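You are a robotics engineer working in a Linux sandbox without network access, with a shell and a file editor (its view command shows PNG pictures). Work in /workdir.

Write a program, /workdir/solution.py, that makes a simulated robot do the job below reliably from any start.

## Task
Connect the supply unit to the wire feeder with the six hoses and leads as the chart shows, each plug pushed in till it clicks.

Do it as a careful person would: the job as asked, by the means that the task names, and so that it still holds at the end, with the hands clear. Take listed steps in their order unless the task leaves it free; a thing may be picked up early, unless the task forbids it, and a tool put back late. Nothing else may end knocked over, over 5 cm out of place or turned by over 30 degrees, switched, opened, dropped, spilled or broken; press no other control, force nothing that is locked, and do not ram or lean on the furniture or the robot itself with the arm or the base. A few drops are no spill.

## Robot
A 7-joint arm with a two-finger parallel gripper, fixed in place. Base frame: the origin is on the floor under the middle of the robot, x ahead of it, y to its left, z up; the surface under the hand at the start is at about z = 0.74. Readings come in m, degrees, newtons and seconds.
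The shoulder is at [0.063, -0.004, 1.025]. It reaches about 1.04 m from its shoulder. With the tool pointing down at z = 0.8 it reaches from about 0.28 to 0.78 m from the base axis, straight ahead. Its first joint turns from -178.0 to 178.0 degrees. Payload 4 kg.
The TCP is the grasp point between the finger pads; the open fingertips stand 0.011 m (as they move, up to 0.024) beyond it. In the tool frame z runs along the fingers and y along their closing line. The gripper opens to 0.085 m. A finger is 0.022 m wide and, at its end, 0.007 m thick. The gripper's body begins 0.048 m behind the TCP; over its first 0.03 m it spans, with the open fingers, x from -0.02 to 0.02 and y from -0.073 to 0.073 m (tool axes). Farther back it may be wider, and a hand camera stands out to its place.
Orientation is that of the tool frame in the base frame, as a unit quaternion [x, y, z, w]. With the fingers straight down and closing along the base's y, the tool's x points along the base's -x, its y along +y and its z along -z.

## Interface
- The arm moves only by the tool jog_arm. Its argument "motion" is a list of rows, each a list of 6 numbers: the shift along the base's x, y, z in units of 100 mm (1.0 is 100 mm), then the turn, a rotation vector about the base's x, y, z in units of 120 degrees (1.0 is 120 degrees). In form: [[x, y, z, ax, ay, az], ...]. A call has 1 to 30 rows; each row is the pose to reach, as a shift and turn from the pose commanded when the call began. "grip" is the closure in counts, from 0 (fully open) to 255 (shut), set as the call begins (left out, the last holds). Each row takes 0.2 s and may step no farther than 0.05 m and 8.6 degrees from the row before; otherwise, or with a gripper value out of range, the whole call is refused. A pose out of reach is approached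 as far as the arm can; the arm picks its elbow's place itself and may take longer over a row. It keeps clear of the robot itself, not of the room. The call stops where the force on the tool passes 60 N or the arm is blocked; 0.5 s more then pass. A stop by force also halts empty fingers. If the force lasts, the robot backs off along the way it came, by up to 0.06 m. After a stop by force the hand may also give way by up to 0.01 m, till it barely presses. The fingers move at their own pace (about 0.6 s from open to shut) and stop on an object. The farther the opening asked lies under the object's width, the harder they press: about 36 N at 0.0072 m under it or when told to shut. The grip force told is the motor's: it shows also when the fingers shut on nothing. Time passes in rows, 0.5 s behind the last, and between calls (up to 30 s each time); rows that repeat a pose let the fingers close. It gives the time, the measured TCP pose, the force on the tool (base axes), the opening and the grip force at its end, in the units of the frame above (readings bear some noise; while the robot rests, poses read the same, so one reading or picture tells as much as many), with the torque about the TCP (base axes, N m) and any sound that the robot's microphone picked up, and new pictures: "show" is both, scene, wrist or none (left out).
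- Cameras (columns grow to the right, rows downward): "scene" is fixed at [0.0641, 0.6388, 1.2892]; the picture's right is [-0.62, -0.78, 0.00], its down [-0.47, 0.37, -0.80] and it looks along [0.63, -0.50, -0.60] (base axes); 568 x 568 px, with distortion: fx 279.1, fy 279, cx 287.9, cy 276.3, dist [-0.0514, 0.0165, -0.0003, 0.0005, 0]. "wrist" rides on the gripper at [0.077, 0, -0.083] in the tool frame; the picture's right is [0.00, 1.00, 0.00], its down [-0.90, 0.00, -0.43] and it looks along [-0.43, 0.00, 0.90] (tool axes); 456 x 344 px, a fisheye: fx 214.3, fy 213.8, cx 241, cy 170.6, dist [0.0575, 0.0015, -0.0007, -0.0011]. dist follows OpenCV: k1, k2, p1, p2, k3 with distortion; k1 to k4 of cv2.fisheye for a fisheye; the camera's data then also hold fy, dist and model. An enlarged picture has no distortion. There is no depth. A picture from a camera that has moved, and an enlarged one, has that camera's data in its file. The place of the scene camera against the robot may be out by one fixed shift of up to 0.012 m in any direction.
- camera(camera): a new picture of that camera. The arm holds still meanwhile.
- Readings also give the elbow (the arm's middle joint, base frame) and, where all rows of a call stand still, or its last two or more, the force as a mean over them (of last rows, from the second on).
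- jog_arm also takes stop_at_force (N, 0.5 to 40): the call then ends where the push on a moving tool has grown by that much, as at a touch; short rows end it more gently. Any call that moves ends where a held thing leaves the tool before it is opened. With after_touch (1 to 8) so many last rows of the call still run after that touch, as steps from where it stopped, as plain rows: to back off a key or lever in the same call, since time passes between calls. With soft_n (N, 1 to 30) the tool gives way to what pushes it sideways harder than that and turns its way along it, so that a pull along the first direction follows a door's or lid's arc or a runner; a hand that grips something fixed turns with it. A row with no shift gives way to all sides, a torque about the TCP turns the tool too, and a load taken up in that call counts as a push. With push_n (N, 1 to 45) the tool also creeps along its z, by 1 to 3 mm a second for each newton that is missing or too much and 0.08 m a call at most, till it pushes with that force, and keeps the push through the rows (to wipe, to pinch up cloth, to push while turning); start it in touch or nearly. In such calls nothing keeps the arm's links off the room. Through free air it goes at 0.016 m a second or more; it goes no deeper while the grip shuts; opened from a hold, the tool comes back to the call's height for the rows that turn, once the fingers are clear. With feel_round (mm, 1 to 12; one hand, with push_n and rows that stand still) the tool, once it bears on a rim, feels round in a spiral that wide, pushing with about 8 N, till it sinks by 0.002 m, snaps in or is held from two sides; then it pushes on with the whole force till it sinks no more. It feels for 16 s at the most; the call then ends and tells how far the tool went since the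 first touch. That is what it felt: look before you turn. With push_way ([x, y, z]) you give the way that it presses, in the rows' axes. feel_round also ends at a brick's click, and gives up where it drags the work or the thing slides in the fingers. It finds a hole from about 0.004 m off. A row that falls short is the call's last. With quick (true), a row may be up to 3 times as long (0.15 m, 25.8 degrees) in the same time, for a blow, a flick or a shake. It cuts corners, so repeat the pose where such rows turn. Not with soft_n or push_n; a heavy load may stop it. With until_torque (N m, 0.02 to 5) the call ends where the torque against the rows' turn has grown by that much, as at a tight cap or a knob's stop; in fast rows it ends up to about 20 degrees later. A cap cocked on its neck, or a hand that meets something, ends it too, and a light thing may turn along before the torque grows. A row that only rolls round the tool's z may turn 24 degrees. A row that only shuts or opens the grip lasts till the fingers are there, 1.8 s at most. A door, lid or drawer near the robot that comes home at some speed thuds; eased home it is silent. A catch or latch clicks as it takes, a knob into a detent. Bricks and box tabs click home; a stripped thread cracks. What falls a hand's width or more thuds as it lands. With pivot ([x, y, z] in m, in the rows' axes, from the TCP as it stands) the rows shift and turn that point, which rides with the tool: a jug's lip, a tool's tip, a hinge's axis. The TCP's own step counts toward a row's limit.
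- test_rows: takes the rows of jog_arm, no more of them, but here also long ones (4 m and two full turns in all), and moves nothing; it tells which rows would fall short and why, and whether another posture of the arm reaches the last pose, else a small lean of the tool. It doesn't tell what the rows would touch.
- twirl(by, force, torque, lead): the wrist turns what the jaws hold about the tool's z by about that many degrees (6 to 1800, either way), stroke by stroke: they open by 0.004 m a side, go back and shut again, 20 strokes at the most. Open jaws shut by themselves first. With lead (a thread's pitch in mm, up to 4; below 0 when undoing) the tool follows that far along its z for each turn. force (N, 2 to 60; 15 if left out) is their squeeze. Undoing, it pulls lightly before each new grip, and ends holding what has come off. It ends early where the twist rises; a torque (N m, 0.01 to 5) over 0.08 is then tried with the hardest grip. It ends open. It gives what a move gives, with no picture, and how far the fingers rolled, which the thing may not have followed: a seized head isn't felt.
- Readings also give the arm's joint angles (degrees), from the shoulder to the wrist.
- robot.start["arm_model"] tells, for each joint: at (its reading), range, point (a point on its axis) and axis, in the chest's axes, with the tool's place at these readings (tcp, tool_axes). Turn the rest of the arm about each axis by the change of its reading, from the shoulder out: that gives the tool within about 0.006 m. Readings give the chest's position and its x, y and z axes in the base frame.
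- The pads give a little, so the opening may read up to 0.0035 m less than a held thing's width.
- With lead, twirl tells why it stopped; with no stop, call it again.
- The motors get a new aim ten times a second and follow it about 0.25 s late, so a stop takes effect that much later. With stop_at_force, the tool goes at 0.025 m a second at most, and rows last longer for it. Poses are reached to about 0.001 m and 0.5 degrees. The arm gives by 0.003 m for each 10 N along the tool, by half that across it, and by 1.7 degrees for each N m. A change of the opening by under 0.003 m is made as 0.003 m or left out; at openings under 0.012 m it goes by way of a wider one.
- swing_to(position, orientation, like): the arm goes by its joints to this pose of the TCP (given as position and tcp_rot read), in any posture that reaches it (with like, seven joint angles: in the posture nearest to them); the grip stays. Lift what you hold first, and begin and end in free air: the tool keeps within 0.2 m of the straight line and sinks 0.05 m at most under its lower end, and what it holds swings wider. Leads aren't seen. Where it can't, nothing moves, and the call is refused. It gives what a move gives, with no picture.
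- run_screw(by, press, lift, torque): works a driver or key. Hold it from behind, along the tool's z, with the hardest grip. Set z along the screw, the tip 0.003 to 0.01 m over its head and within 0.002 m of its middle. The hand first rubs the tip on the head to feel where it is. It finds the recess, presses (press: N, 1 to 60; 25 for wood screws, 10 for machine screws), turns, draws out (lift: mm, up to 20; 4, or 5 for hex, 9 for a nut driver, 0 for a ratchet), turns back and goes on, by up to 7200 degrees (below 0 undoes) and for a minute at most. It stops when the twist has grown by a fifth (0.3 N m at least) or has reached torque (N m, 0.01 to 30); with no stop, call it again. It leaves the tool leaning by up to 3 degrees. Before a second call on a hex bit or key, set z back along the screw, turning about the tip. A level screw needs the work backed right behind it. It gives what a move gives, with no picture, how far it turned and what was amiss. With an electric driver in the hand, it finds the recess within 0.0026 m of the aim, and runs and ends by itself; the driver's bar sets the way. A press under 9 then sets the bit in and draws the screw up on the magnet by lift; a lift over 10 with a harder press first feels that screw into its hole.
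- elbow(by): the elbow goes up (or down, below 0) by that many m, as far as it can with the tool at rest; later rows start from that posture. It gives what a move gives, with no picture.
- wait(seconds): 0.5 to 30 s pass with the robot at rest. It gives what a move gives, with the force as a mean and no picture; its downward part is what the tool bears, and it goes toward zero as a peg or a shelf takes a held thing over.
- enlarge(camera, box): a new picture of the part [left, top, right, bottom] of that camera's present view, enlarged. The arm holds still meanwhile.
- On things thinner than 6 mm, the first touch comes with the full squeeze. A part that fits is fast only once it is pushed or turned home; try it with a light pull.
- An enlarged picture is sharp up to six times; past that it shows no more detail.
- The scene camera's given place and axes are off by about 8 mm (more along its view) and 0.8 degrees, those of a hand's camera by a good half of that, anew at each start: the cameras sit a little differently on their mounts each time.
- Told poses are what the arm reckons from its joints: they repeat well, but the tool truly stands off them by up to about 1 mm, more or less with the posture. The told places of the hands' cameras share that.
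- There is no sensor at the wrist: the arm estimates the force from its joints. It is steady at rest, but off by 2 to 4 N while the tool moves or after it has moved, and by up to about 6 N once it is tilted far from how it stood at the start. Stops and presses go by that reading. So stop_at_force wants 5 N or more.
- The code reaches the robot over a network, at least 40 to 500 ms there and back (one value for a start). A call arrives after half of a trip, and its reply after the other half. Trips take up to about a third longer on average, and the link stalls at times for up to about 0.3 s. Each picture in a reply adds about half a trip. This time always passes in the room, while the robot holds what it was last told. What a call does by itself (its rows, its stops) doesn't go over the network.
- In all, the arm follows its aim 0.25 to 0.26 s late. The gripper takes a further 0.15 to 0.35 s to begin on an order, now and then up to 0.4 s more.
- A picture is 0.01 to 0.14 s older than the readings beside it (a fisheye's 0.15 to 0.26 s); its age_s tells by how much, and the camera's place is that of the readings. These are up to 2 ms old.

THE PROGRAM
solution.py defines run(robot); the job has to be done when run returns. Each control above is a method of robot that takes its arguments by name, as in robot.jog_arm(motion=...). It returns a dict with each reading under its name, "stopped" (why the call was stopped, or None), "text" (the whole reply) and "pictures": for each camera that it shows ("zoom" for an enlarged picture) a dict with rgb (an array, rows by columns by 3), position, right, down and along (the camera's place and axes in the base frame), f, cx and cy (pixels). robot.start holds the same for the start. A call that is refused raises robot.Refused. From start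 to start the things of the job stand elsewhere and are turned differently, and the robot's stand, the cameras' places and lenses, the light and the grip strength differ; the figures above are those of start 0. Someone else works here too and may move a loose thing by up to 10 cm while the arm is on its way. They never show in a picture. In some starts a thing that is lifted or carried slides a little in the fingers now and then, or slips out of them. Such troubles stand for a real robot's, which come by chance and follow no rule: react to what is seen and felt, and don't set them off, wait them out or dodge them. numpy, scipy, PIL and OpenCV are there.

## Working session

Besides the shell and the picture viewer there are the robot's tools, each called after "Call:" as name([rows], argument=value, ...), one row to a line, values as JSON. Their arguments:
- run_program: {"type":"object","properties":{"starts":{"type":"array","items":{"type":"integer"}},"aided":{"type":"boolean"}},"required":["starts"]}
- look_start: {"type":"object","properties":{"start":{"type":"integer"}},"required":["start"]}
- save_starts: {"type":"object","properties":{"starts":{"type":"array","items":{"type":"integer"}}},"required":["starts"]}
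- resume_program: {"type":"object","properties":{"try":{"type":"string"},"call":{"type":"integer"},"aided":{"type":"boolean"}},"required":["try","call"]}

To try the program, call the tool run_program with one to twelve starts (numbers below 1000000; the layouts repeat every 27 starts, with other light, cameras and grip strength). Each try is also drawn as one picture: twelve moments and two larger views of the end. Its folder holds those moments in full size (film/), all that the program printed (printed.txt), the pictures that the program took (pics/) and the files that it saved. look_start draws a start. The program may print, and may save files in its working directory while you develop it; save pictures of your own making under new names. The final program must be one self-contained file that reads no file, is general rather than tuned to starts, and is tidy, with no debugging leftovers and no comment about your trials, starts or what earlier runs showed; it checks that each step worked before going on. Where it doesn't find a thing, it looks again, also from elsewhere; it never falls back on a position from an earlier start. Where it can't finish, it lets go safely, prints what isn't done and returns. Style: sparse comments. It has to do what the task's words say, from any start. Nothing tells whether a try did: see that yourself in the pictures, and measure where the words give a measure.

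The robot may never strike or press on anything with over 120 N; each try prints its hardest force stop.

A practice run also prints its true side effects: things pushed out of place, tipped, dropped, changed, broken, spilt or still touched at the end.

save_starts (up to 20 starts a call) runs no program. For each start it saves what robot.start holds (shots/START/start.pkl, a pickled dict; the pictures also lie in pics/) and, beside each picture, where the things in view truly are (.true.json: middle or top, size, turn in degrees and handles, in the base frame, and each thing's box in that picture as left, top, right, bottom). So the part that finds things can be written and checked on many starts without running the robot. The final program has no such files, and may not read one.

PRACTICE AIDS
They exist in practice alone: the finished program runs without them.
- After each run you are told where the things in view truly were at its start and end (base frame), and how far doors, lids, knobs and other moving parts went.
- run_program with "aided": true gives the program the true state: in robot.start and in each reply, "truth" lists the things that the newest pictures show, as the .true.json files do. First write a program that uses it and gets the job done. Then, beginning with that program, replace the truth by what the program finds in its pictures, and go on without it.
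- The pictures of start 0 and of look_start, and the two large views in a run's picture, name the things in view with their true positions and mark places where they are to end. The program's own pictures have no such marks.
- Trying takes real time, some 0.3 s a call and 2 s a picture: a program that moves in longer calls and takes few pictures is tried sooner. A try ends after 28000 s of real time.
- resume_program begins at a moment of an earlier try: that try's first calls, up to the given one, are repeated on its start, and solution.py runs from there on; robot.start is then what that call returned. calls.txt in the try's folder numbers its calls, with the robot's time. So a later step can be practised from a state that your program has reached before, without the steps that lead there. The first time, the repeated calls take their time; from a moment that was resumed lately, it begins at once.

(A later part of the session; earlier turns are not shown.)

```bash
cd /workdir && cat src/d_plugs.py src/e_fit.py src/f_grasp.py
```

```text
# ---------------------------------------------------------------- finding plugs

BODY_LENGTH, BOOT_LENGTH = 0.034, 0.014
SIZES = {"black": (0.011, 0.00595, 0.016), "grey": (0.009, 0.0047, 0.011), "yellow": (0.009, 0.00215, 0.014)}
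HUES = {"red": (-2, 0.8), "blue": (127, 0.66), "green": (214, 0.7), "yellow": (280, 1.1), "brass": (292, 0.55)}


@dataclass
class Plug:
    colour: str
    middle: np.ndarray  # of the body
    axis: np.ndarray  # toward the pin
    score: float = 0.0

    size = property(lambda self: SIZES.get(self.colour, (0.009, 0.00355, 0.014)))
    radius = property(lambda self: self.size[0])
    heading = property(lambda self: heading_of(self.axis))
    tip = property(lambda self: self.along(BODY_LENGTH / 2 + self.size[2]))

    def along(self, distance):
        return self.middle + distance * self.axis

    def in_tool(self, position, rot):
        return Plug(self.colour, rot.inv().apply(self.middle - position), rot.inv().apply(self.axis), self.score)

    def in_room(self, position, rot):
        return Plug(self.colour, position + rot.apply(self.middle), rot.apply(self.axis), self.score)

    def distance(self, points):
        """From the stretch between boot and pin, seen from above."""
        along = np.clip((points - self.middle) @ self.axis, -0.025, 0.024)
        return np.linalg.norm((points - self.middle - along[..., None] * self.axis)[..., :2], axis=-1)


def materials(rgb):
    """How much each pixel of a balanced picture looks like each material, from 0 to 1."""
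    r, g, b = np.log(rgb + 0.03).transpose(2, 0, 1)
    hue, depth, light = np.degrees(np.arctan2(b - g, r - g)), np.hypot(r - g, b - g), rgb.mean(2)
    maps = {name: ramp(depth, 0.25 * usual, 0.7 * usual) * ramp(abs(wrap(hue - middle)), 35, 18)
            for name, (middle, usual) in HUES.items()}
    plain = ramp(depth, 0.35, 0.2)
    maps["black"] = plain * ramp(light, 0.54, 0.38)
    maps["grey"] = plain * ramp(b - r, 0.025, 0.075) * ramp(light, 0.3, 0.45) * ramp(light, 0.95, 0.8)
    maps["greyish"] = plain * ramp(b - r, 0.008, 0.03) * ramp(light, 0.36, 0.46) * ramp(light, 0.85, 0.7)
    maps["table"] = ramp(depth, 0.25, 0.15) * ramp(light, 0.36, 0.46) * (1 - maps["grey"])
    return {name: value.astype(np.float32) for name, value in maps.items()}


class Plan:
    """A view from above of part of the bench, put together from pictures."""

    def __init__(self, bench, pictures, lefts, outs, cell=0.002):
        self.cell = cell
        self.points = grid(bench.point(0, 0, 0.009), -bench.ahead, -bench.left,
                           np.arange(*outs, cell), np.arange(-lefts[1], -lefts[0], cell))
        self.down, self.right = -bench.ahead, -bench.left
        self.rgb = np.zeros(self.points.shape, np.float32)
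        best = np.zeros(self.points.shape[:2])
        for picture in pictures:
            rays = self.points - picture.position
            sharpness = picture.focal[0] * abs(rays[..., 2]) / (rays ** 2).sum(-1)
            better = picture.sees(self.points) & ~bench.hides(self.points, picture.position) & (sharpness > best)
            blur = max(0.4 * cell * sharpness[better].mean(), 0.5) if better.any() else 0.5
            self.rgb[better] = picture.sample(self.points, cv2.GaussianBlur(picture.tones, (0, 0), blur))[better]
            best[better] = sharpness[better]
        self.seen = best > 0
        self.maps = {name: value * self.seen for name, value in materials(self.rgb).items()}
        self.maps["unseen"] = np.float32(~self.seen)

    def at(self, image, points):
        offset = (np.asarray(points) - self.points[0, 0]) / self.cell
        pixels = np.stack([offset @ self.right, offset @ self.down], -1)
        return lookup(np.float32(image), pixels.reshape(-1, pixels.shape[-2], 2)).reshape(pixels.shape[:-1])

    def likeness(self, plug, middles, axes):
        """How well a plug would fit at each of these places and directions."""
        radius, pin, length = plug.size
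        sides = np.cross(UP, axes)

        def mean(name, along, across):
            along, across = (x.ravel()[:, None] for x in np.meshgrid(along, across))
            return self.at(self.maps[name], middles[:, None] + along * axes[:, None] + across * sides[:, None]).mean(1)

        half = BODY_LENGTH / 2
        body = mean(plug.colour, np.linspace(-1, 1, 9) * (half - 0.002), np.linspace(-1, 1, 5) * (radius - 0.0025))
        beside = [mean(plug.colour, np.linspace(-1, 1, 5) * half, [way * (radius + 0.004)])
                  + mean("unseen", np.linspace(-1, 1, 5) * half, [way * (radius + 0.004)]) for way in (-1, 1)]
        boot = mean("black", -half - np.array([0.004, 0.007, 0.01]), [-0.002, 0, 0.002])
        brass = mean("brass", half + np.linspace(0.004, length - 0.002, 4), np.array([-0.5, 0, 0.5]) * pin)
        past = mean(plug.colour, [half + 0.004], np.array([-1, 1]) * (radius - 0.001))
        clear = (1 - 0.8 * np.minimum(*beside)) * (1 - 0.2 * np.maximum(*beside))
        return body ** 2 * (0.4 + 0.6 * boot) * (0.3 + 0.7 * brass) * (1 - 0.4 * past) * clear

    def plugs(self, colour, least=0.25):
        """Plugs of this colour, the clearest first."""
        model = Plug(colour, np.zeros(3), level(0))
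        thick = cv2.GaussianBlur(self.maps[colour], (0, 0), 0.005 / self.cell)
        compact = thick - 0.7 * cv2.GaussianBlur(self.maps[colour], (0, 0), 0.016 / self.cell)
        peaks = (thick > 0.5) & (compact >= cv2.dilate(compact, np.ones((5, 5))))
        order = np.argsort(-compact[peaks])[:40]
        found = []
        for middle in self.points[peaks][order]:
            heading = 0.0
            for turns, along, across in ((np.arange(0, 360, 15), np.arange(-4, 5) * 0.003, [-0.003, 0, 0.003]),
                                         (np.arange(-4, 5) * 3, np.arange(-2, 3) * 0.001, np.arange(-2, 3) * 0.001)):
                turns, along, across = (x.ravel() for x in np.meshgrid(turns + heading, along, across))
                axes = Rotation.from_euler("z", turns, degrees=True).apply(level(0))
                middles = middle + along[:, None] * axes + across[:, None] * np.cross(UP, axes)
                scores = self.likeness(model, middles, axes)
                middle, heading = middles[scores.argmax()], turns[scores.argmax()]
            found.append(Plug(colour, middle, level(heading), float(scores.max())))
        found.sort(key=lambda plug: -plug.score)
        kept = []
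        for plug in found:
            if plug.score > least and all(np.linalg.norm(plug.middle - other.middle) > 0.018 for other in kept):
                kept.append(plug)
        return kept

    def widened(self, image, by):
        return cv2.dilate(np.float32(image), np.ones((3, 3)), iterations=round(by / self.cell))

    def lead(self, colour):
        """Where the lead of this colour shows; the thin grey one is told from the fringes of the others."""
        if colour != "grey":
            return self.maps[colour] * (1 - self.maps["table"])
        others = np.max([self.maps[name] for name in COLOURS if name != colour], axis=0)
        return self.maps["greyish"] * (1 - self.widened(others > 0.75, 0.004))

    def clutter(self, but):
        """What lies on the bench, leaving out the lead of one colour."""
        return (1 - self.maps["table"]) * (1 - self.widened(self.lead(but) > 0.5, 2 * self.cell))

    def stretches(self, colour, plugs):
        """Points along the lead of this colour, each with the lead's direction there."""
        image = self.lead(colour) * (1 - self.widened(self.maps["unseen"], 0.004))
        for plug in plugs:
            image = image * (plug.distance(self.points) > plug.radius + 0.002)
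        points = self.points[image > 0.5]
        points = points[::len(points) // 3000 + 1]
        if not len(points):
            return []
        image = cv2.GaussianBlur(image, (0, 0), 0.0015 / self.cell)
        axes = [level(heading) for heading in range(0, 180, 6)]
        scores = []
        for axis in axes:
            lines = [self.at(image, points[:, None] + np.linspace(-0.014, 0.014, 9)[:, None] * axis
                             + across * np.cross(UP, axis)).mean(1) for across in (-0.008, 0, 0.008)]
            scores.append(lines[1] - np.maximum(lines[0], lines[2]))
        scores, found = np.array(scores), []
        for k in np.argsort(-scores.max(0)):
            if scores[:, k].max() > 0.4 and all(np.linalg.norm(points[k] - other) > 0.009 for other, _ in found):
                found.append((points[k], axes[scores[:, k].argmax()]))
        return found

    def front_edge(self, bench):
        """How far out from the panels the bench ends."""
        light = self.rgb.mean(2)
        step = abs(light[4:] - light[:-4]) * (self.seen[4:] & self.seen[:-4])
        outs = bench.place(self.points[2:-2, 0])[:, 1]
        strength = np.percentile(step, 55, axis=1) * (outs > 0.3)
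        return outs[strength.argmax()]

# ---------------------------------------------------------------- measuring a plug

def frame_of(axis):
    side = unit(np.cross(UP, axis))
    return np.array([axis, side, np.cross(axis, side)])


def shape_of(plug):
    """The pin, the body and the boot, each as its material and its radii along the axis."""
    radius, pin, length = plug.size
    half = BODY_LENGTH / 2
    return [("brass", [(half, pin), (half + length - 0.001, pin), (half + length, pin - 0.001)]),
            (plug.colour, [(-half, radius - 0.002), (0.002 - half, radius), (half - 0.001, radius),
                           (half, radius - 0.001)]),
            ("black", [(-half - BOOT_LENGTH, 0.004), (-half, 0.006)])]


def outline(plug, picture):
    """Points of the plug's visible outline in its own frame, their outward normals in the picture, and their part."""
    frame = frame_of(plug.axis)
    turn = np.arange(48) * np.pi / 24
    parts = []
    for _, radii in shape_of(plug):
        points = np.concatenate([np.c_[np.full(48, s), r * np.cos(turn), r * np.sin(turn)] for s, r in radii])
        pixels = np.float32(picture.project(plug.middle + points @ frame))
        order = cv2.convexHull(pixels, returnPoints=False)[:, 0]
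        parts.append((points[order], pixels[order], abs((picture.position - plug.middle) @ plug.axis
                                                        - points[:, 0].mean())))
    found = []
    for number, (points, pixels, distance) in enumerate(parts):
        points, pixels = np.r_[points, points[:1]], np.r_[pixels, pixels[:1]]
        run = np.r_[0, np.cumsum(np.linalg.norm(np.diff(points, axis=0), axis=1))]
        for at in np.arange(0.0004, run[-1], 0.0008 if number == 0 else 0.0013):
            k = np.searchsorted(run, at) - 1
            share = (at - run[k]) / (run[k + 1] - run[k])
            point, pixel = (x[k] + share * (x[k + 1] - x[k]) for x in (points, pixels))
            step = unit(pixels[k + 1] - pixels[k] + 1e-9)
            covered = any(other < distance and cv2.pointPolygonTest(hull, pixel.tolist(), True) > -1
                          for _, hull, other in parts)
            joint = abs(abs(point[0]) - BODY_LENGTH / 2) < 1e-5 and number != 1
            if not covered and not joint and point[0] > 1e-5 - BODY_LENGTH / 2 - BOOT_LENGTH:
                found.append(np.r_[point, step[1], -step[0], number])
    found = np.array(found).reshape(-1, 6)
    found = found[picture.sees(plug.middle + found[:, :3] @ frame, margin=0.0005)]
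    return found[:, :3], found[:, 3:5], found[:, 5].astype(int)


def measure(plug, pictures, doubt, frame=None):
    """Moves a plug till its outline lies on edges in the pictures; doubt is how far it may be off along, across
    and up (m) and in yaw and pitch (rad)."""
    frame = frame_of(plug.axis) if frame is None else frame
    doubt = np.array(doubt)
    random = np.random.default_rng(0)

    def poses(x):
        return plug.middle + x[..., :3] @ frame, unit(frame[0] + np.tan(x[..., 3:]) @ frame[1:])

    def agreement(x, picture, layers, edge, gap):
        points, normals, parts = edge
        middles, axes = poses(x)
        sides = unit(np.cross(UP, axes))
        pixels = picture.project(middles[:, None] + points @ np.stack([axes, sides, np.cross(axes, sides)], 1))
        step = [lookup(layer, pixels - gap * normals) - lookup(layer, pixels + gap * normals) for layer in layers]
        contrast = np.linalg.norm(step[0], axis=-1)
        kind = np.take_along_axis(step[1], np.broadcast_to(parts[:, None], pixels.shape[:2] + (1,)), 2)[..., 0]
        return (contrast / (contrast + 0.4) + 0.6 * np.clip(kind, -0.3, 1)).sum(1)

    mean, spread = np.zeros(5), np.diag(doubt ** 2)
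    for width, rounds, count in ((0.0016, 3, 1200), (0.0008, 4, 400), (0.0004, 5, 300)):
        now = Plug(plug.colour, *poses(mean))
        views = []
        for picture in pictures:
            gap = max(width * picture.focal[0] / np.linalg.norm(now.middle - picture.position), 1.0)
            tones = cv2.GaussianBlur(picture.tones, (0, 0), 1.0)
            maps = materials(tones)
            layers = [cv2.GaussianBlur(layer, (0, 0), 0.6 * gap) for layer in
                      (np.log(tones + 0.05), np.dstack([maps[name] for name, _ in shape_of(plug)]))]
            edge = outline(now, picture)
            if len(edge[0]) > 10:
                views.append((picture, layers, edge, gap))
        if not views:
            return Plug(plug.colour, plug.middle, plug.axis, 0.0)
        total = sum(len(view[2][0]) for view in views)
        spread = spread + np.diag(np.minimum([width / 2] * 3 + [width * 25] * 2, doubt) ** 2)
        for _ in range(rounds):
            x = np.r_[[mean], random.multivariate_normal(mean, spread, count)]
            scores = sum(agreement(x, *view) for view in views) / total
            best = x[np.argsort(0.006 * ((x / doubt) ** 2).sum(1) - scores)[:25]]
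            mean, spread = best.mean(0), 1.5 * np.cov(best.T) + 0.1 * spread
    return Plug(plug.colour, *poses(mean), float(scores.max()))

# ---------------------------------------------------------------- choosing a grasp

FIRM_DEPTH = 0.0018
ROLLS = (0, -6, 6, -12, 12, -17, 17, -21, 21, -25, 25, -29, 29)


def hand_points(opening):
    """Points on the outside of the hand, the wrist and its cameras, in the tool frame."""
    behind = np.array([0, 8, 12, 25, 38, 44, 51, 65, 80, 94, 105, 115, 140, 170]) / 1000
    half = opening / 2
    wide = np.interp(behind, [0, 0.008, 0.012, 0.038, 0.044, 0.051, 0.094, 0.105, 0.115],
                     [half + 0.007, half + 0.008, half + 0.013, half + 0.019, half + 0.031, half + 0.034,
                      0.0665, 0.0665, 0.045])
    thick = np.interp(behind, [0.038, 0.044, 0.105, 0.115], [0.0115, 0.0195, 0.0195, 0.04])
    points = [[a * x, b * y, finger_reach(opening) - z] for x, y, z in zip(thick, wide, behind)
              for a, b in ((1, 1), (1, -1), (-1, 1), (-1, -1), (1, 0.4), (1, -0.4), (-1, 0.4), (-1, -0.4))]
    points += [[x, y, z] for x in (0.055, 0.08, 0.104) for y in (-0.022, 0.022) for z in (-0.068, -0.09, -0.115)]
    points += [[x, y, -0.14] for x in (0.05, 0.085) for y in (-0.048, 0.048)]
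    return np.array(points)


@dataclass
class Grasp:
    point: np.ndarray
    position: np.ndarray
    rot: Rotation
    opening: float
    cost: float
    firm: bool


class Scene:
    """What the hand has to keep clear of."""

    def __init__(self, bench, filled):
        self.bench = bench
        self.blocks = [[[u - UNIT_LENGTH / 2, -UNIT_DEPTH, -1], [u + UNIT_LENGTH / 2, 0, UNIT_HEIGHT]]
                       for u in (bench.place(panel.middle)[0] for panel in bench.units)]
        for socket in filled:
            u = bench.place(socket)[0]
            self.blocks.append([[u - 0.01, 0, SOCKET_HEIGHT - 0.01], [u + 0.01, 0.06, SOCKET_HEIGHT + 0.01]])
        self.blocks = np.array(self.blocks)

    def room(self, position, rot, opening):
        """The least distance between the hand and a unit or a seated plug."""
        points = self.bench.place(position + rot.apply(hand_points(opening)))[:, None]
        return np.maximum(self.blocks[:, 0] - points, points - self.blocks[:, 1]).max(2).min()

    def seating(self, held, socket, room=0.003):
        """The tool's rotation for pushing a held plug home, or None where the hand can't get there."""
        tilt = np.degrees(np.arctan2(held.axis[2], -held.axis[0]))
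        panel, best, least = socket.panel, None, np.inf
        for roll in range(-24, 25, 3):
            rot = attitude(panel.heading, tilt, roll)
            rot = Rotation.from_rotvec(np.cross(rot.apply(held.axis), panel.ahead)) * rot
            home = socket.point - rot.apply(held.along(BODY_LENGTH / 2))
            margin = min(reach_margin(home + 0.014 * panel.ahead, rot), 0.035)
            cost = abs(roll) - 1000 * margin
            if cost < least and margin > 0.004 and self.room(home, rot, 2 * held.radius) > room:
                best, least = rot, cost
        return best

    def plug_grasp(self, plug, plan, others, socket=None, like=None):
        """The best way to take a plug, or None; a firm one will do for seating it in the socket."""
        clutter = (1 - plan.maps["table"]) * (plug.distance(plan.points) > plug.radius + 1.5 * plan.cell)
        pitch = np.degrees(np.arcsin(plug.axis[2]))
        options = []
        for along, tilt in product((-0.004, -0.009, -0.014, 0.001, 0.008, 0.015), (5, 10, 16, 0, -8)):
            axis = np.array([-np.cos(np.radians(tilt)), 0, np.sin(np.radians(tilt))])
            held = Plug(plug.colour, (finger_reach(0.02) - 0.005) * UP - along * axis, axis)
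            seats = socket is not None and self.seating(held, socket) is not None
            for turn, roll in product((0, 180), ROLLS):
                if abs(wrap(plug.heading + turn - self.bench.heading)) < 150:
                    angles = np.array([plug.heading + turn, tilt + (-pitch if turn else pitch), roll])
                    cost = (0.03 * abs(roll) + 0.04 * abs(tilt - 5 * seats) + 70 * abs(along + 0.004) + turn / 600
                            + (0 if like is None else 0.05 * abs(wrap(angles - angles_of(like.rot))).sum()))
                    options.append((cost, plug.along(along), angles, seats and not turn))
        return self.best(options, 2 * plug.radius + 0.007, plan, clutter, others, 3.0 * (socket is not None))

    def lead_grasp(self, stretches, near, plan, plugs, colour):
        """The best way to take a lead by its cable, close to a point, or None."""
        options = []
        for point, axis in stretches:
            distance = np.linalg.norm((point - near)[:2])
            point = np.r_[point[:2], self.bench.table + np.interp(distance, [0.04, 0.08], [0.006, 0.004])]
            for heading, roll in product((heading_of(axis), heading_of(-axis)), (0, -6, 6, -12, 12)):
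                if abs(wrap(heading - self.bench.heading)) < 130:
                    options.append((8 * distance + 0.06 * abs(roll), point, [heading, 0, roll], False))
        return self.best(options, 0.017, plan, 1.5 * plan.clutter(colour), plugs, 0.0, least_depth=0.001)

    def best(self, options, opening, plan, clutter, plugs, weakness, least_depth=-0.002):
        """Lowers the fingers as far past each point as the bench and the leads on it allow."""
        solid = sum((plug.distance(plan.points) < plug.radius + 0.001 for plug in plugs), np.zeros_like(clutter))
        across = opening / 2 + np.array([-0.002, 0.0005, 0.003, 0.0055, 0.008])
        best = None
        for cost, point, angles, seats in sorted(options, key=lambda o: o[0] + weakness * (not o[3])):
            if best and best.cost <= cost + weakness * (not seats):
                break
            rot = attitude(*angles)
            x, y, z = rot.as_matrix().T
            prints = [grid(point, x, side * y, np.linspace(-0.012, 0.012, 9), across) for side in (-1, 1)]
            crowded, blocked = (max(plan.at(image, p).mean() for p in prints) for image in (clutter, solid))
            lowest = point[2] - self.bench.table - 0.011 * abs(x[2]) - (opening / 2 + 0.007) * abs(y[2])
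            depth = min((lowest - (0.0048 if crowded > 0.12 else 0.0006)) / -z[2], 0.0055)
            position = point + (depth - finger_reach(opening)) * z
            firm = bool(seats and depth > FIRM_DEPTH)
            cost += 400 * (0.0055 - depth) + 2 * crowded + weakness * (not firm)
            if (depth > least_depth and blocked < 0.04 and (best is None or cost < best.cost)
                    and min(reach_margin(position, rot), reach_margin(position - 0.04 * z, rot) + 0.004) > 0.006
                    and self.room(position, rot, opening) > 0.003):
                best = Grasp(point, position, rot, opening, cost, firm)
        return best
```

```bash
cd /workdir && cat src/c_chart.py src/s_survey.py src/dev_rec.py dev.py build.sh mont.py
```

```text
# ---------------------------------------------------------------- the chart

COLOURS = {"black": (0.17, 0.17, 0.18), "blue": (0.25, 0.44, 0.85), "red": (0.82, 0.23, 0.22),
           "green": (0.22, 0.55, 0.33), "grey": (0.53, 0.57, 0.64), "yellow": (0.95, 0.78, 0.22)}


def glyph(ink):
    """A word or digit cut out by its outline and brought to a standard size."""
    ink = np.clip(ink / np.percentile(ink, 97), 0, 1)
    ink = cv2.resize(ink, None, fx=4, fy=4, interpolation=cv2.INTER_LINEAR)
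    marks = np.concatenate(blobs(ink > 0.5, 60) or [np.array([[0, 0], [3, 3]])])
    (left, top), (right, bottom) = marks.min(0), marks.max(0) + 1
    cut = cv2.resize(ink[top:bottom, left:right], (48, 24), interpolation=cv2.INTER_AREA)
    cut = cv2.GaussianBlur(cut, (0, 0), 1.2)
    cut = cut - cv2.GaussianBlur(cut, (0, 0), 6)
    return unit(cut.ravel() - cut.mean())


def socket_labels(picture, panel):
    rows, columns = np.arange(0.042, 0.0165, -0.0005), np.arange(-0.0225, 0.0226, 0.0005)
    patches = [picture.sample(grid(panel.socket(k), UP, -panel.left, rows, columns)).mean(2) for k in range(6)]
    return np.array([glyph(patch - np.percentile(patch, 20)) for patch in patches])


def chart_rows(picture):
    """The colour, left label and right label of each bar on the chart, or None."""
    rgb = cv2.GaussianBlur(picture.rgb[::-1, ::-1].copy(), (0, 0), 0.7)
    paper = cv2.morphologyEx(rgb, cv2.MORPH_CLOSE, np.ones((25, 1))) + 1
    ink = 1 - (rgb / paper).min(2)
    bars = [b for b in blobs(ink > 0.3, 300) if np.ptp(b[:, 0]) > 110 and 8 < np.ptp(b[:, 1]) < 30]
    extents = np.array([[b[:, 0].min(), b[:, 0].max()] for b in bars]).reshape(-1, 2)
    groups = [[b for b, e in zip(bars, extents) if abs(e - extent).max() < 14] for extent in extents]
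    bars = max(groups, key=len, default=[])
    if len(bars) != 6:
        return None
    half = int(np.ptp([b[:, 1].mean() for b in bars]) / 10)
    rows = []
    for bar in bars:
        left, right = bar[:, 0].min(), bar[:, 0].max()
        span = right - left
        ends = [bar[abs(bar[:, 0] - x) < 0.06 * span] for x in (left, right)]
        y0, y1 = (int(round(end[:, 1].mean())) for end in ends)
        x = left + int(0.05 * span)
        colour = np.median((rgb / paper)[y0 - 2:y0 + 3, x - 3:x + 4], axis=(0, 1))
        word = ink[y0 - half:y0 + half + 1, max(left - int(0.39 * span), 0):left - 6]
        digit = ink[y1 - half:y1 + half + 1, right + 6:right + int(0.22 * span)]
        if min(word.shape + digit.shape) < 8:
            return None
        rows.append((colour, glyph(word - np.percentile(word, 20)), glyph(digit - np.percentile(digit, 20))))
    return rows


def best_pairing(scores):
    """The best one-to-one pairing and how much worse the next best one is."""
    rows, columns = linear_sum_assignment(-scores)
    others = []
    for row, column in zip(rows, columns):
        barred = scores.copy()
        barred[row, column] = -99
        others.append(barred[linear_sum_assignment(-barred)].sum())
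    return columns, scores[rows, columns].sum() - max(others)


def read_chart(picture, labels):
    """For each colour, its socket on the supply unit and on the feeder, and how sure the reading is."""
    rows = chart_rows(picture)
    if rows is None:
        return None, 0.0
    colours, words, digits = (np.array(column) for column in zip(*rows))
    names, sure = best_pairing(-np.linalg.norm(colours[:, None] - list(COLOURS.values()), axis=2))
    (supply, sure_left), (feeder, sure_right) = best_pairing(words @ labels[0].T), best_pairing(digits @ labels[1].T)
    wiring = {list(COLOURS)[n]: (int(s), int(f)) for n, s, f in zip(names, supply, feeder)}
    return wiring, min(sure, sure_left, sure_right)


def guess_bench(arm):
    found = painted_boxes(Picture(arm.robot.start["pictures"]["scene"]))
    for heading in (-60, 0, 60, 30, -30, -100, 100):
        if found:
            break
        azimuth = heading_of(arm.position - SHOULDER)
        arm.travel([(SHOULDER + 0.36 * level(a) + 0.13 * UP, attitude(0))
                    for a in np.linspace(azimuth, heading, 4)[1:]])
        found = painted_boxes(arm.picture("scene")) or painted_boxes(arm.picture())
    if not found:
        raise Trouble("the supply unit and the wire feeder were not found")
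    heading = heading_of(found[0] - found[1]) - 90
    return Bench([Unit(np.r_[(middle - 0.06 * level(heading))[:2], TABLE_ABOUT + SOCKET_HEIGHT], heading)
                  for middle in found])


def survey(arm):
    """Finds the sockets and calibrates the wrist camera on them."""
    bench = guess_bench(arm)
    arm.forward = bench.heading
    toward = heading_of(bench.origin - SHOULDER)
    if not any(arm.turn_wrist_over(SHOULDER + out * level(toward) + rise * UP, attitude(bench.heading))
               for out, rise in ((0.36, 0.08), (0.4, 0.14), (0.34, 0.18))):
        print("The wrist could not be turned over; going on as it is.")
    units, pictures = [], []
    for guess in bench.units:
        for aside, out, height in ((0, 0.25, 0.23), (0, 0.32, 0.24), (0.08, 0.28, 0.27), (-0.08, 0.28, 0.27)):
            place = guess.middle + aside * guess.left - out * guess.ahead + (height - SOCKET_HEIGHT) * UP
            arm.move(*camera_at(place, attitude(guess.heading, 33)))
            picture = arm.picture()
            row = find_socket_row(picture, guess)
            if row:
                units.append(row)
                pictures.append(picture)
                break
        else:
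            raise Trouble("a row of sockets was not found")
    units, arm.mount, error, count = calibrate(pictures, units, arm.mount)
    views = [(-0.26, 0.17, 0.21, 35, 12), (-0.17, 0.13, 0.21, 0, -6), (-0.02, 0.16, 0.22, -45, 8),
             (0.02, 0.16, 0.22, 45, 8), (0.17, 0.13, 0.21, 0, -6), (0.27, 0.17, 0.21, -35, 14),
             (0.1, 0.22, 0.17, 0, 25), (-0.1, 0.22, 0.17, 0, 25), (0.0, 0.2, 0.24, 0, 10)]
    for number, view in enumerate(views):
        arm.move(*Bench(units).view(*view), settle=2)
        pictures.append(arm.picture())
        units, arm.mount, error, count = calibrate(pictures, units, arm.mount)
        if number >= 5 and error < 0.4 and count >= 15:
            break
    if error > 0.7 or count < 10:
        raise Trouble("the wrist camera could not be calibrated on the sockets")
    bench = Bench(units)
    arm.forward = bench.heading
    DEV.say("calibrated", arm.mount, error, count, units)  #dev
    return bench, read_wiring(arm, bench)


def read_wiring(arm, bench):
    readings = []
    for aside, out, height, tilt in ((0, 0.13, 0.45, 42), (0.03, 0.16, 0.42, 46), (-0.03, 0.1, 0.47, 38)):
        labels = []
        for panel in bench.units:
            arm.move(*viewpoint(panel.middle + aside * panel.left, 0.3 + aside, panel.heading, 36, 14))
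            labels.append(socket_labels(arm.close_up([panel.socket(0) + 0.03 * panel.left,
                                                      panel.socket(5) - 0.03 * panel.left]), panel))
        arm.move(*bench.view(aside, out, height, 0, tilt))
        chart = arm.close_up([bench.point(a, -0.24, b) for a in (-0.21, 0.21) for b in (0.13, 0.33)])
        wiring, sure = read_chart(chart, labels)
        DEV.say("chart", wiring, sure)  #dev
        if wiring and (sure > 0.15 or wiring in readings):
            return wiring
        readings.append(wiring)
    raise Trouble("the chart could not be read")


class _Rec:
    def __init__(self, robot):
        self._r = robot; self.start = robot.start; self.Refused = robot.Refused; self.log = []
    def __getattr__(self, name):
        f = getattr(self._r, name)
        def g(**kw):
            out = f(**kw)
            self.log.append((name, kw, out))
            if out.get("stopped") or "out of reach" in out.get("text", "") or "heard" in out.get("text", ""):
                DEV.say("  !", name, out.get("stopped"), [l for l in out["text"].splitlines() if l.startswith(("heard", "out of"))])
            return out
        return g


class DEV:
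    rec = None
    out = None
    n = 0
    @staticmethod
    def say(*a):
        def f(x):
            if isinstance(x, (float, np.floating)): return "%.4g" % x
            if isinstance(x, np.ndarray): return "[" + " ".join("%.4g" % (round(v, 4) if abs(v) < 0.1 else round(v, 3) if abs(v) < 1 else round(v, 1)) for v in x.ravel()) + "]"
            return str(x)
        if DEV.out: print("%d" % len(DEV.rec.log), *[f(x) for x in a], file=DEV.out, flush=True)
    @staticmethod
    def save(name, im):
        if DEV.out: cv2.imwrite("d%03d_%s.jpg" % (len(DEV.rec.log), name), im)
    @staticmethod
    def plan(job):
        pl = job.plan; im = cv2.resize(np.clip(pl.rgb * 210, 0, 255).astype(np.uint8)[..., ::-1], None, fx=1.5, fy=1.5)
        px = lambda q: (int((q - pl.points[0, 0]) @ pl.right / pl.cell * 1.5), int((q - pl.points[0, 0]) @ pl.down / pl.cell * 1.5))
        for p in job.loose:
            cv2.circle(im, px(p.middle), 22, (255, 0, 255), 1); cv2.line(im, px(p.along(0.03)), px(p.along(0.045)), (255, 0, 255), 1)
        DEV.save("plan", im)
    @staticmethod
    def fit(name, plug, p, job):
        im = np.clip(p.tones * 200, 0, 255).astype(np.uint8)[..., ::-1].copy()
        pts, n, parts = outline(plug, p)
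        for q, k in zip(p.project(plug.middle + pts @ frame_of(plug.axis)), parts):
            cv2.circle(im, (int(round(q[0])), int(round(q[1]))), 1, [(255, 255, 0), (255, 0, 255), (0, 255, 0)][k], -1)
        DEV.save(name, im)
        DEV.say(name, plug.colour, plug.score, job.bench.place(plug.middle), wrap(plug.heading - job.bench.heading), np.degrees(plug.axis[2]))


_run = run
def run(robot):
    import pickle, gzip
    DEV.rec = _Rec(robot); DEV.out = open("log.txt", "w")
    try:
        _run(DEV.rec)
    finally:
        pickle.dump((robot.start, DEV.rec.log), gzip.open("rec.pkz", "wb", 1))
import pickle, gzip, glob, sys, importlib, numpy as np, cv2, json
from mont import mont
np.set_printoptions(precision=4,suppress=True,linewidth=170)
def load(*parts):
    ns={}
    src=''.join(open(f'/workdir/src/{p}.py').read() for p in parts)
    open('/workdir/_mod.py','w').write(src)
    sys.modules.pop('_mod',None); import _mod; return _mod
def rec(d): return pickle.load(gzip.open(f'/workdir/runs/{d}/rec.pkz'))
class Replay:
    class Refused(Exception): pass
    def __init__(s,d): s.start,s.log=rec(d); s.i=0
    def __getattr__(s,name):
        def g(**kw):
            n,k,o=s.log[s.i]
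            if name=='swing_to' and n!=name: raise s.Refused()
            assert n==name,(s.i,n,name); s.i+=1; return o
        return g
def bgr(a): return np.clip(a,0,255).astype(np.uint8)[...,::-1].copy()
DATA=sorted(glob.glob('/workdir/runs/*/data.pkl'))
def data(M,f):
    d=pickle.load(open(f,'rb')); d['bench']=M.Bench([M.Unit(*u) for u in d['units']]); d['n']=int(f.split('start')[1].split('/')[0]); return d
def truth(n):
    return [t for t in json.load(open(f'/workdir/shots/{n%27}/pics/000_scene.true.json'))['things']]
PARTS=('a_base','b_units','c_chart','d_plugs','e_fit')
def draw(M,plug,p,scale=1,gain=200):
    im=cv2.resize(bgr(p.tones*gain),None,fx=scale,fy=scale,interpolation=cv2.INTER_CUBIC)
    pts,n,parts=M.outline(plug,p)
    px=p.project(plug.middle+pts@M.frame_of(plug.axis))
    for q,k,m in zip(px,parts,n):
        c=tuple(int(round(x)) for x in (q+.5)*scale-.5)
        cv2.circle(im,c,1,[(255,255,0),(255,0,255),(0,255,0)][k],-1)
    return im
import re
ALL=PARTS+('f_grasp','s_survey','g_job')
def setup(M,run):
    """bench, mount, picture getter from a dev run"""
    st,log=rec(run); txt=open(f'/workdir/runs/{run}/log.txt').read()
    l=[x for x in txt.splitlines() if 'calibrated' in x][0]
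    mount=np.array([float(x) for x in l.split('[')[1].split(']')[0].split()])
    units=eval(l[l.index('[Unit'):],dict(Unit=M.Unit,array=np.array,np=np))
    def pic(i):
        o=log[i-1][2]; j=i-1
        while 'grip_width' not in log[j][2] or log[j][0] in('enlarge','camera'): j-=1
        r=log[j][2]
        return M.Picture(list(o['pictures'].values())[0],mount,(np.array(r['position']),M.Rotation.from_quat(r['tcp_rot']),r['grip_width']))
    return M.Bench(units),pic,log
#!/bin/bash
# build.sh [clean] [extra part]
cd /workdir/src
P="a_base.py b_units.py c_chart.py d_plugs.py e_fit.py f_grasp.py s_survey.py g_job.py"
if [ "$1" = clean ]; then cat $P | grep -v '#dev$' > ../solution.py; else cat $P $1 dev_rec.py > ../solution.py; fi
cd .. && python3 -c "import solution"
import sys, cv2, numpy as np
def mont(files, out, cols=3, scale=1.0, labels=None):
    ims=[cv2.imread(f) if isinstance(f,str) else f for f in files]
    ims=[cv2.resize(i,None,fx=scale,fy=scale,interpolation=cv2.INTER_CUBIC if scale>1 else cv2.INTER_AREA) for i in ims]
    h=max(i.shape[0] for i in ims); w=max(i.shape[1] for i in ims)
    rows=(len(ims)+cols-1)//cols
    M=np.zeros((rows*h,cols*w,3),np.uint8)
    for k,i in enumerate(ims):
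        r,c=divmod(k,cols); M[r*h:r*h+i.shape[0],c*w:c*w+i.shape[1]]=i
        if labels: cv2.putText(M,str(labels[k]),(c*w+4,r*h+16),0,0.55,(0,255,255),2)
    cv2.imwrite(out,M)
if __name__=='__main__':
    out=sys.argv[1]; cols=int(sys.argv[2]); sc=float(sys.argv[3]); f=sys.argv[4:]
    mont(f,out,cols,sc,[x.split('/')[-1][:-4] for x in f])
```

```bash
cd /workdir && for s in 1 4 23; do echo "#### $s"; grep -nE "TROUBLE|===|---|free place|by body|!" runs/013_start$s/log.txt | cut -d: -f2- | cut -c1-170 | grep -v snap; done
```

```text
#### 1
28 === connect the yellow plug in socket 6 of the supply unit
56 === connect the grey plug in socket 5 of the supply unit
81 === connect the green plug in socket 4 of the supply unit
107 === connect the red plug in socket 3 of the supply unit
113   ! jog_arm stopped in row 8: the force on the tool changed by as much as was asked; the commanded pose now lies on the row's line, as far along as the tool got []
135 --- free the red plug in socket 1 of the wire feeder [-0.285 0.0212 0.009]
135 by body 4.295 by cable (np.float64(1.8908653631074013), array([-0.164,  0.072,  0.004]))
137 TROUBLE there is no room for the fingers beside the red plug
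143 --- free the black plug in socket 1 of the supply unit [0.277 0.135 0.011]
143 by body 0 by cable (np.float64(0.5563142977022768), array([0.23      , 0.136     , 0.00564944]))
150 free place [0.314 0.16 0.0104] 0 0.7818 length 0.004015
159 === connect the blue plug in socket 2 of the supply unit
187 === connect the black plug in socket 1 of the supply unit
214 --- free the red plug in socket 1 of the wire feeder [-0.285 0.0225 0.009]
214 by body 3.965 by cable (np.float64(1.853143971913524), array([-0.168,  0.072,  0.004]))
220 free place [-0.1 0.13 0.009] 0 1.571 length 0.1335
229 === connect the red plug in socket 1 of the wire feeder
257 === connect the black plug in socket 2 of the wire feeder
284 === connect the blue plug in socket 3 of the wire feeder
290 TROUBLE the fingers met something beside the blue plug
296 === connect the blue plug in socket 3 of the wire feeder
323 --- free the yellow plug in socket 4 of the wire feeder [-0.32 0.221 0.009]
323 by body None by cable (np.float64(1.262824929797203), array([-0.252     ,  0.246     ,  0.00438865]))
329 free place [-0.311 0.291 0.009] -60 0.07626 length 0.06532
338 === connect the yellow plug in socket 4 of the wire feeder
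366 --- free the grey plug in socket 6 of the wire feeder [-0.247 0.01 0.009]
366 by body None by cable (np.float64(3.6420715881555163), array([0.094, 0.09 , 0.004]))
372 TROUBLE the grey lead was missed
379 --- free the grey plug in socket 6 of the wire feeder [-0.247 0.01 0.009]
379 by body None by cable (np.float64(3.6573787996170135), array([0.094, 0.098, 0.004]))
385 free place [-0.196 0.0254 0.009] 0 14.37 length 0.3614
386   ! jog_arm stopped in row 4: the force on the tool changed by as much as was asked; the commanded pose now lies on the row's line, as far along as the tool got []
386 TROUBLE the grey lead is caught
393 --- free the grey plug in socket 6 of the wire feeder [-0.248 0.0099 0.009]
393 by body None by cable (np.float64(3.6691951560956464), array([0.096, 0.092, 0.004]))
399 TROUBLE the grey lead was missed
406 --- free the grey plug in socket 6 of the wire feeder [-0.248 0.0101 0.009]
406 by body None by cable (np.float64(3.68456728572961), array([0.098, 0.092, 0.004]))
412 TROUBLE the grey lead was missed
419 === connect the green plug in socket 5 of the wire feeder
447 --- free the grey plug in socket 6 of the wire feeder None
447 by body None by cable (np.float64(1.7705813810382012), array([0.1  , 0.104, 0.004]))
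453 free place [0.153 0.247 0.009] 0 3.949 length 0.116
454   ! jog_arm stopped in row 4: the force on the tool changed by as much as was asked; the commanded pose now lies on the row's line, as far along as the tool got []
454 TROUBLE the grey lead is caught
461 --- free the grey plug in socket 6 of the wire feeder None
461 by body None by cable (np.float64(4.253168597079232), array([0.1  , 0.094, 0.004]))
467 TROUBLE the grey lead was missed
474 --- free the grey plug in socket 6 of the wire feeder None
474 by body None by cable (np.float64(4.661419939372058), array([0.102, 0.094, 0.004]))
480 TROUBLE the grey lead was missed
487 --- free the grey plug in socket 6 of the wire feeder None
487 by body None by cable (np.float64(4.286134113294059), array([0.102, 0.096, 0.004]))
493 TROUBLE the grey lead was missed
500 --- free the grey plug in socket 6 of the wire feeder None
500 by body None by cable (np.float64(4.262874197995281), array([0.102, 0.092, 0.004]))
506 free place [-0.32 0.021 0.009] 0 13.85 length 0.4391
507 TROUBLE the grey lead slipped out of the fingers
#### 4
28 === connect the red plug in socket 1 of the wire feeder
56 === connect the black plug in socket 2 of the wire feeder
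83 === connect the blue plug in socket 3 of the wire feeder
108 === connect the yellow plug in socket 4 of the wire feeder
147 === connect the yellow plug in socket 6 of the supply unit
153 TROUBLE the fingers met something beside the yellow plug
159 === connect the green plug in socket 5 of the wire feeder
214 === connect the yellow plug in socket 6 of the supply unit
239 === connect the grey plug in socket 5 of the supply unit
264 === connect the green plug in socket 4 of the supply unit
290 --- free the red plug in socket 3 of the supply unit [0.36 -0.0075 0.009]
290 by body 5.385 by cable (np.float64(2.047067680637363), array([0.234, 0.076, 0.004]))
296 free place [0.22 0.113 0.009] 0 1.48 length 0.1498
305 === connect the red plug in socket 3 of the supply unit
333 === connect the blue plug in socket 2 of the supply unit
359 === connect the black plug in socket 1 of the supply unit
385 --- free the grey plug in socket 6 of the wire feeder None
385 by body None by cable (np.float64(0.9199999999999978), array([-0.312,  0.098,  0.005]))
387 TROUBLE there is no room for the fingers beside the grey lead
393 --- free the grey plug in socket 6 of the wire feeder None
393 by body None by cable (np.float64(0.9293827303498965), array([-0.31 ,  0.098,  0.005]))
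399 free place [-0.309 0.133 0.009] 0 1.085 length 0.09717
408 --- free the grey plug in socket 6 of the wire feeder None
408 by body None by cable (np.float64(0.9199999999999982), array([-0.276,  0.23 ,  0.005]))
410 TROUBLE there is no room for the fingers beside the grey lead
416 --- free the grey plug in socket 6 of the wire feeder None
416 by body None by cable (np.float64(0.9267091202363353), array([-0.276,  0.23 ,  0.005]))
418 TROUBLE there is no room for the fingers beside the grey lead
424 --- free the grey plug in socket 6 of the wire feeder None
424 by body None by cable (np.float64(0.9283616981282812), array([-0.276,  0.23 ,  0.005]))
426 TROUBLE there is no room for the fingers beside the grey lead
432 --- free the grey plug in socket 6 of the wire feeder None
432 by body None by cable (np.float64(0.9199999999999982), array([-0.276,  0.23 ,  0.005]))
434 TROUBLE there is no room for the fingers beside the grey lead
440 --- free the grey plug in socket 6 of the wire feeder None
440 by body None by cable (np.float64(0.946175651699303), array([-0.256,  0.196,  0.005]))
446 free place [-0.321 0.173 0.009] 30 0.1361 length 0.06088
455 --- free the grey plug in socket 6 of the wire feeder None
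455 by body None by cable (np.float64(0.9299083296954616), array([-0.296,  0.206,  0.005]))
457 TROUBLE there is no room for the fingers beside the grey lead
463 --- free the grey plug in socket 6 of the wire feeder None
463 by body None by cable (np.float64(0.9199999999999982), array([-0.296,  0.206,  0.005]))
465 TROUBLE there is no room for the fingers beside the grey lead
#### 23
28 === connect the yellow plug in socket 6 of the supply unit
57 === connect the red plug in socket 1 of the wire feeder
83 === connect the black plug in socket 2 of the wire feeder
109 === connect the grey plug in socket 5 of the supply unit
134 === connect the blue plug in socket 3 of the wire feeder
159 === connect the green plug in socket 4 of the supply unit
184 === connect the red plug in socket 3 of the supply unit
210 === connect the blue plug in socket 2 of the supply unit
235 === connect the black plug in socket 1 of the supply unit
264 --- free the yellow plug in socket 4 of the wire feeder [-0.313 0.208 0.009]
264 by body None by cable (np.float64(0.5290465018140832), array([-0.272     ,  0.228     ,  0.00569813]))
269   ! jog_arm stopped in row 8: the force on the tool changed by as much as was asked; the commanded pose now lies on the row's line, as far along as the tool got []
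269 TROUBLE the fingers met something beside the yellow lead
275 --- free the yellow plug in socket 4 of the wire feeder [-0.315 0.209 0.009]
275 by body None by cable (np.float64(0.6254847157926772), array([-0.27      ,  0.23      ,  0.00552592]))
281 free place [-0.314 0.261 0.009] -60 0.05053 length 0.04678
290 === connect the yellow plug in socket 4 of the wire feeder
318 === connect the green plug in socket 5 of the wire feeder
343 === connect the grey plug in socket 6 of the wire feeder
349   ! jog_arm stopped in row 3: the force on the tool changed by as much as was asked; the commanded pose now lies on the row's line, as far along as the tool got []
349 TROUBLE the fingers met something beside the grey plug
355 === connect the grey plug in socket 6 of the wire feeder
361   ! jog_arm stopped in row 3: the force on the tool changed by as much as was asked; the commanded pose now lies on the row's line, as far along as the tool got []
361 TROUBLE the fingers met something beside the grey plug
367 --- free the grey plug in socket 6 of the wire feeder [-0.344 0.061 0.009]
367 by body 0.18 by cable (np.float64(0.7442762113987813), array([-0.292     ,  0.074     ,  0.00531379]))
369 TROUBLE there is no room for the fingers beside the grey lead
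375 === connect the grey plug in socket 6 of the wire feeder
381   ! jog_arm stopped in row 3: the force on the tool changed by as much as was asked; the commanded pose now lies on the row's line, as far along as the tool got []
381 TROUBLE the fingers met something beside the grey plug
387 === connect the grey plug in socket 6 of the wire feeder
393   ! jog_arm stopped in row 2: the force on the tool changed by as much as was asked; the commanded pose now lies on the row's line, as far along as the tool got []
393 TROUBLE the fingers met something beside the grey plug
399 --- free the grey plug in socket 6 of the wire feeder [-0.344 0.061 0.009]
399 by body 0.18 by cable (np.float64(0.8667078189312973), array([-0.288     ,  0.076     ,  0.00509516]))
401 TROUBLE there is no room for the fingers beside the grey lead
407 === connect the grey plug in socket 6 of the wire feeder
413   ! jog_arm stopped in row 3: the force on the tool changed by as much as was asked; the commanded pose now lies on the row's line, as far along as the tool got []
413 TROUBLE the fingers met something beside the grey plug
419 === connect the grey plug in socket 6 of the wire feeder
425   ! jog_arm stopped in row 3: the force on the tool changed by as much as was asked; the commanded pose now lies on the row's line, as far along as the tool got []
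425 TROUBLE the fingers met something beside the grey plug
431 --- free the grey plug in socket 6 of the wire feeder [-0.344 0.061 0.009]
431 by body 0.18 by cable (np.float64(0.9208808842527344), array([-0.286     ,  0.076     ,  0.00499843]))
433 TROUBLE there is no room for the fingers beside the grey lead
```

```bash
cd /workdir && sed -n '/^343/,/^362/p' runs/013_start23/log.txt | cut -c1-200; ls runs/013_start23 | sed -n '60,100p' | tr '\n' ' '; cd runs/013_start23; python3 ../../mont.py ../../v/a.png 2 0.8 d343_plan.jpg d345_top.jpg d347_near.jpg ../013_start4/d385_plan.jpg ../013_start4/d408_plan.jpg ../013_start1/d366_plan.jpg
```

```text
343 === connect the grey plug in socket 6 of the wire feeder
345 top grey 0.7213 [-0.344 0.0602 0.0084] -76.72 1.485
347 near grey 0.7542 [-0.344 0.0602 0.0086] -76.69 1.501
347 grasp [-76.7 6.5 0] 0.01643 True [-0.338 0.0616 0.026]
349   ! jog_arm stopped in row 3: the force on the tool changed by as much as was asked; the commanded pose now lies on the row's line, as far along as the tool got []
349 down [-0.002 0.0057 -0.0278] [-0.1 0.3 0.9]
349 TROUBLE the fingers met something beside the grey plug
355 === connect the grey plug in socket 6 of the wire feeder
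357 top grey 0.7063 [-0.344 0.0605 0.0084] -76.68 1.896
359 near grey 0.7408 [-0.343 0.0605 0.0093] -76.75 0.8741
359 grasp [-76.8 5.9 0] 0.05881 True [-0.338 0.0618 0.0268]
361   ! jog_arm stopped in row 3: the force on the tool changed by as much as was asked; the commanded pose now lies on the row's line, as far along as the tool got []
361 down [-0.0009 -0.0006 -0.0241] [-3.3 -1.5 2]
361 TROUBLE the fingers met something beside the grey plug
367 --- free the grey plug in socket 6 of the wire feeder [-0.344 0.061 0.009]
367 by body 0.18 by cable (np.float64(0.7442762113987813), array([-0.292     ,  0.074     ,  0.00531379]))
369 TROUBLE there is no room for the fingers beside the grey lead
375 === connect the grey plug in socket 6 of the wire feeder
377 top grey 0.7233 [-0.344 0.0603 0.0084] -76.61 2.7
379 near grey 0.7445 [-0.344 0.0604 0.0086] -76.68 1.425
379 grasp [-76.7 6.4 0] 0.07578 True [-0.338 0.0617 0.026]
381   ! jog_arm stopped in row 3: the force on the tool changed by as much as was asked; the commanded pose now lies on the row's line, as far along as the tool got []
381 down [0.0005 0.0003 -0.0244] [-2.5 0.1 2.6]
381 TROUBLE the fingers met something beside the grey plug
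387 === connect the grey plug in socket 6 of the wire feeder
389 top grey 0.7204 [-0.344 0.0603 0.0084] -76.71 1.976
391 near grey 0.7458 [-0.344 0.0603 0.009] -76.74 1.236
391 grasp [-76.8 6.2 0] 0.05524 True [-0.338 0.0617 0.0264]
393   ! jog_arm stopped in row 2: the force on the tool changed by as much as was asked; the commanded pose now lies on the row's line, as far along as the tool got []
393 down [-0.0012 -0.0011 -0.0249] [-2 -1.1 2]
393 TROUBLE the fingers met something beside the grey plug
399 --- free the grey plug in socket 6 of the wire feeder [-0.344 0.061 0.009]
399 by body 0.18 by cable (np.float64(0.8667078189312973), array([-0.288     ,  0.076     ,  0.00509516]))
401 TROUBLE there is no room for the fingers beside the grey lead
407 === connect the grey plug in socket 6 of the wire feeder
409 top grey 0.7227 [-0.344 0.06 0.0084] -76.69 1.856
411 near grey 0.7291 [-0.344 0.0602 0.009] -76.73 1.176
411 grasp [-76.8 6.2 0] 0.05662 True [-0.338 0.0616 0.0264]
413   ! jog_arm stopped in row 3: the force on the tool changed by as much as was asked; the commanded pose now lies on the row's line, as far along as the tool got []
413 down [0.0006 0.0006 -0.0247] [-2.1 -0.4 2.5]
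413 TROUBLE the fingers met something beside the grey plug
419 === connect the grey plug in socket 6 of the wire feeder
421 top grey 0.7224 [-0.344 0.0603 0.0084] -76.7 2.134
423 near grey 0.7383 [-0.343 0.0604 0.0092] -76.76 1.152
423 grasp [-76.8 6.2 0] 0.06939 True [-0.338 0.0617 0.0267]
425   ! jog_arm stopped in row 3: the force on the tool changed by as much as was asked; the commanded pose now lies on the row's line, as far along as the tool got []
425 down [-0.0006 -0.0007 -0.0238] [-4.1 -0.4 2.2]
425 TROUBLE the fingers met something beside the grey plug
431 --- free the grey plug in socket 6 of the wire feeder [-0.344 0.061 0.009]
431 by body 0.18 by cable (np.float64(0.9208808842527344), array([-0.286     ,  0.076     ,  0.00499843]))
433 TROUBLE there is no room for the fingers beside the grey lead
d345_top.jpg d347_near.jpg d355_plan.jpg d357_top.jpg d359_near.jpg d367_plan.jpg d375_plan.jpg d377_top.jpg d379_near.jpg d387_plan.jpg d389_top.jpg d391_near.jpg d399_plan.jpg d407_plan.jpg d409_top.jpg d411_near.jpg d419_plan.jpg d421_top.jpg d423_near.jpg d431_plan.jpg d439_plan.jpg film film.png log.txt pics printed.txt rec.pkz solution.py 
```

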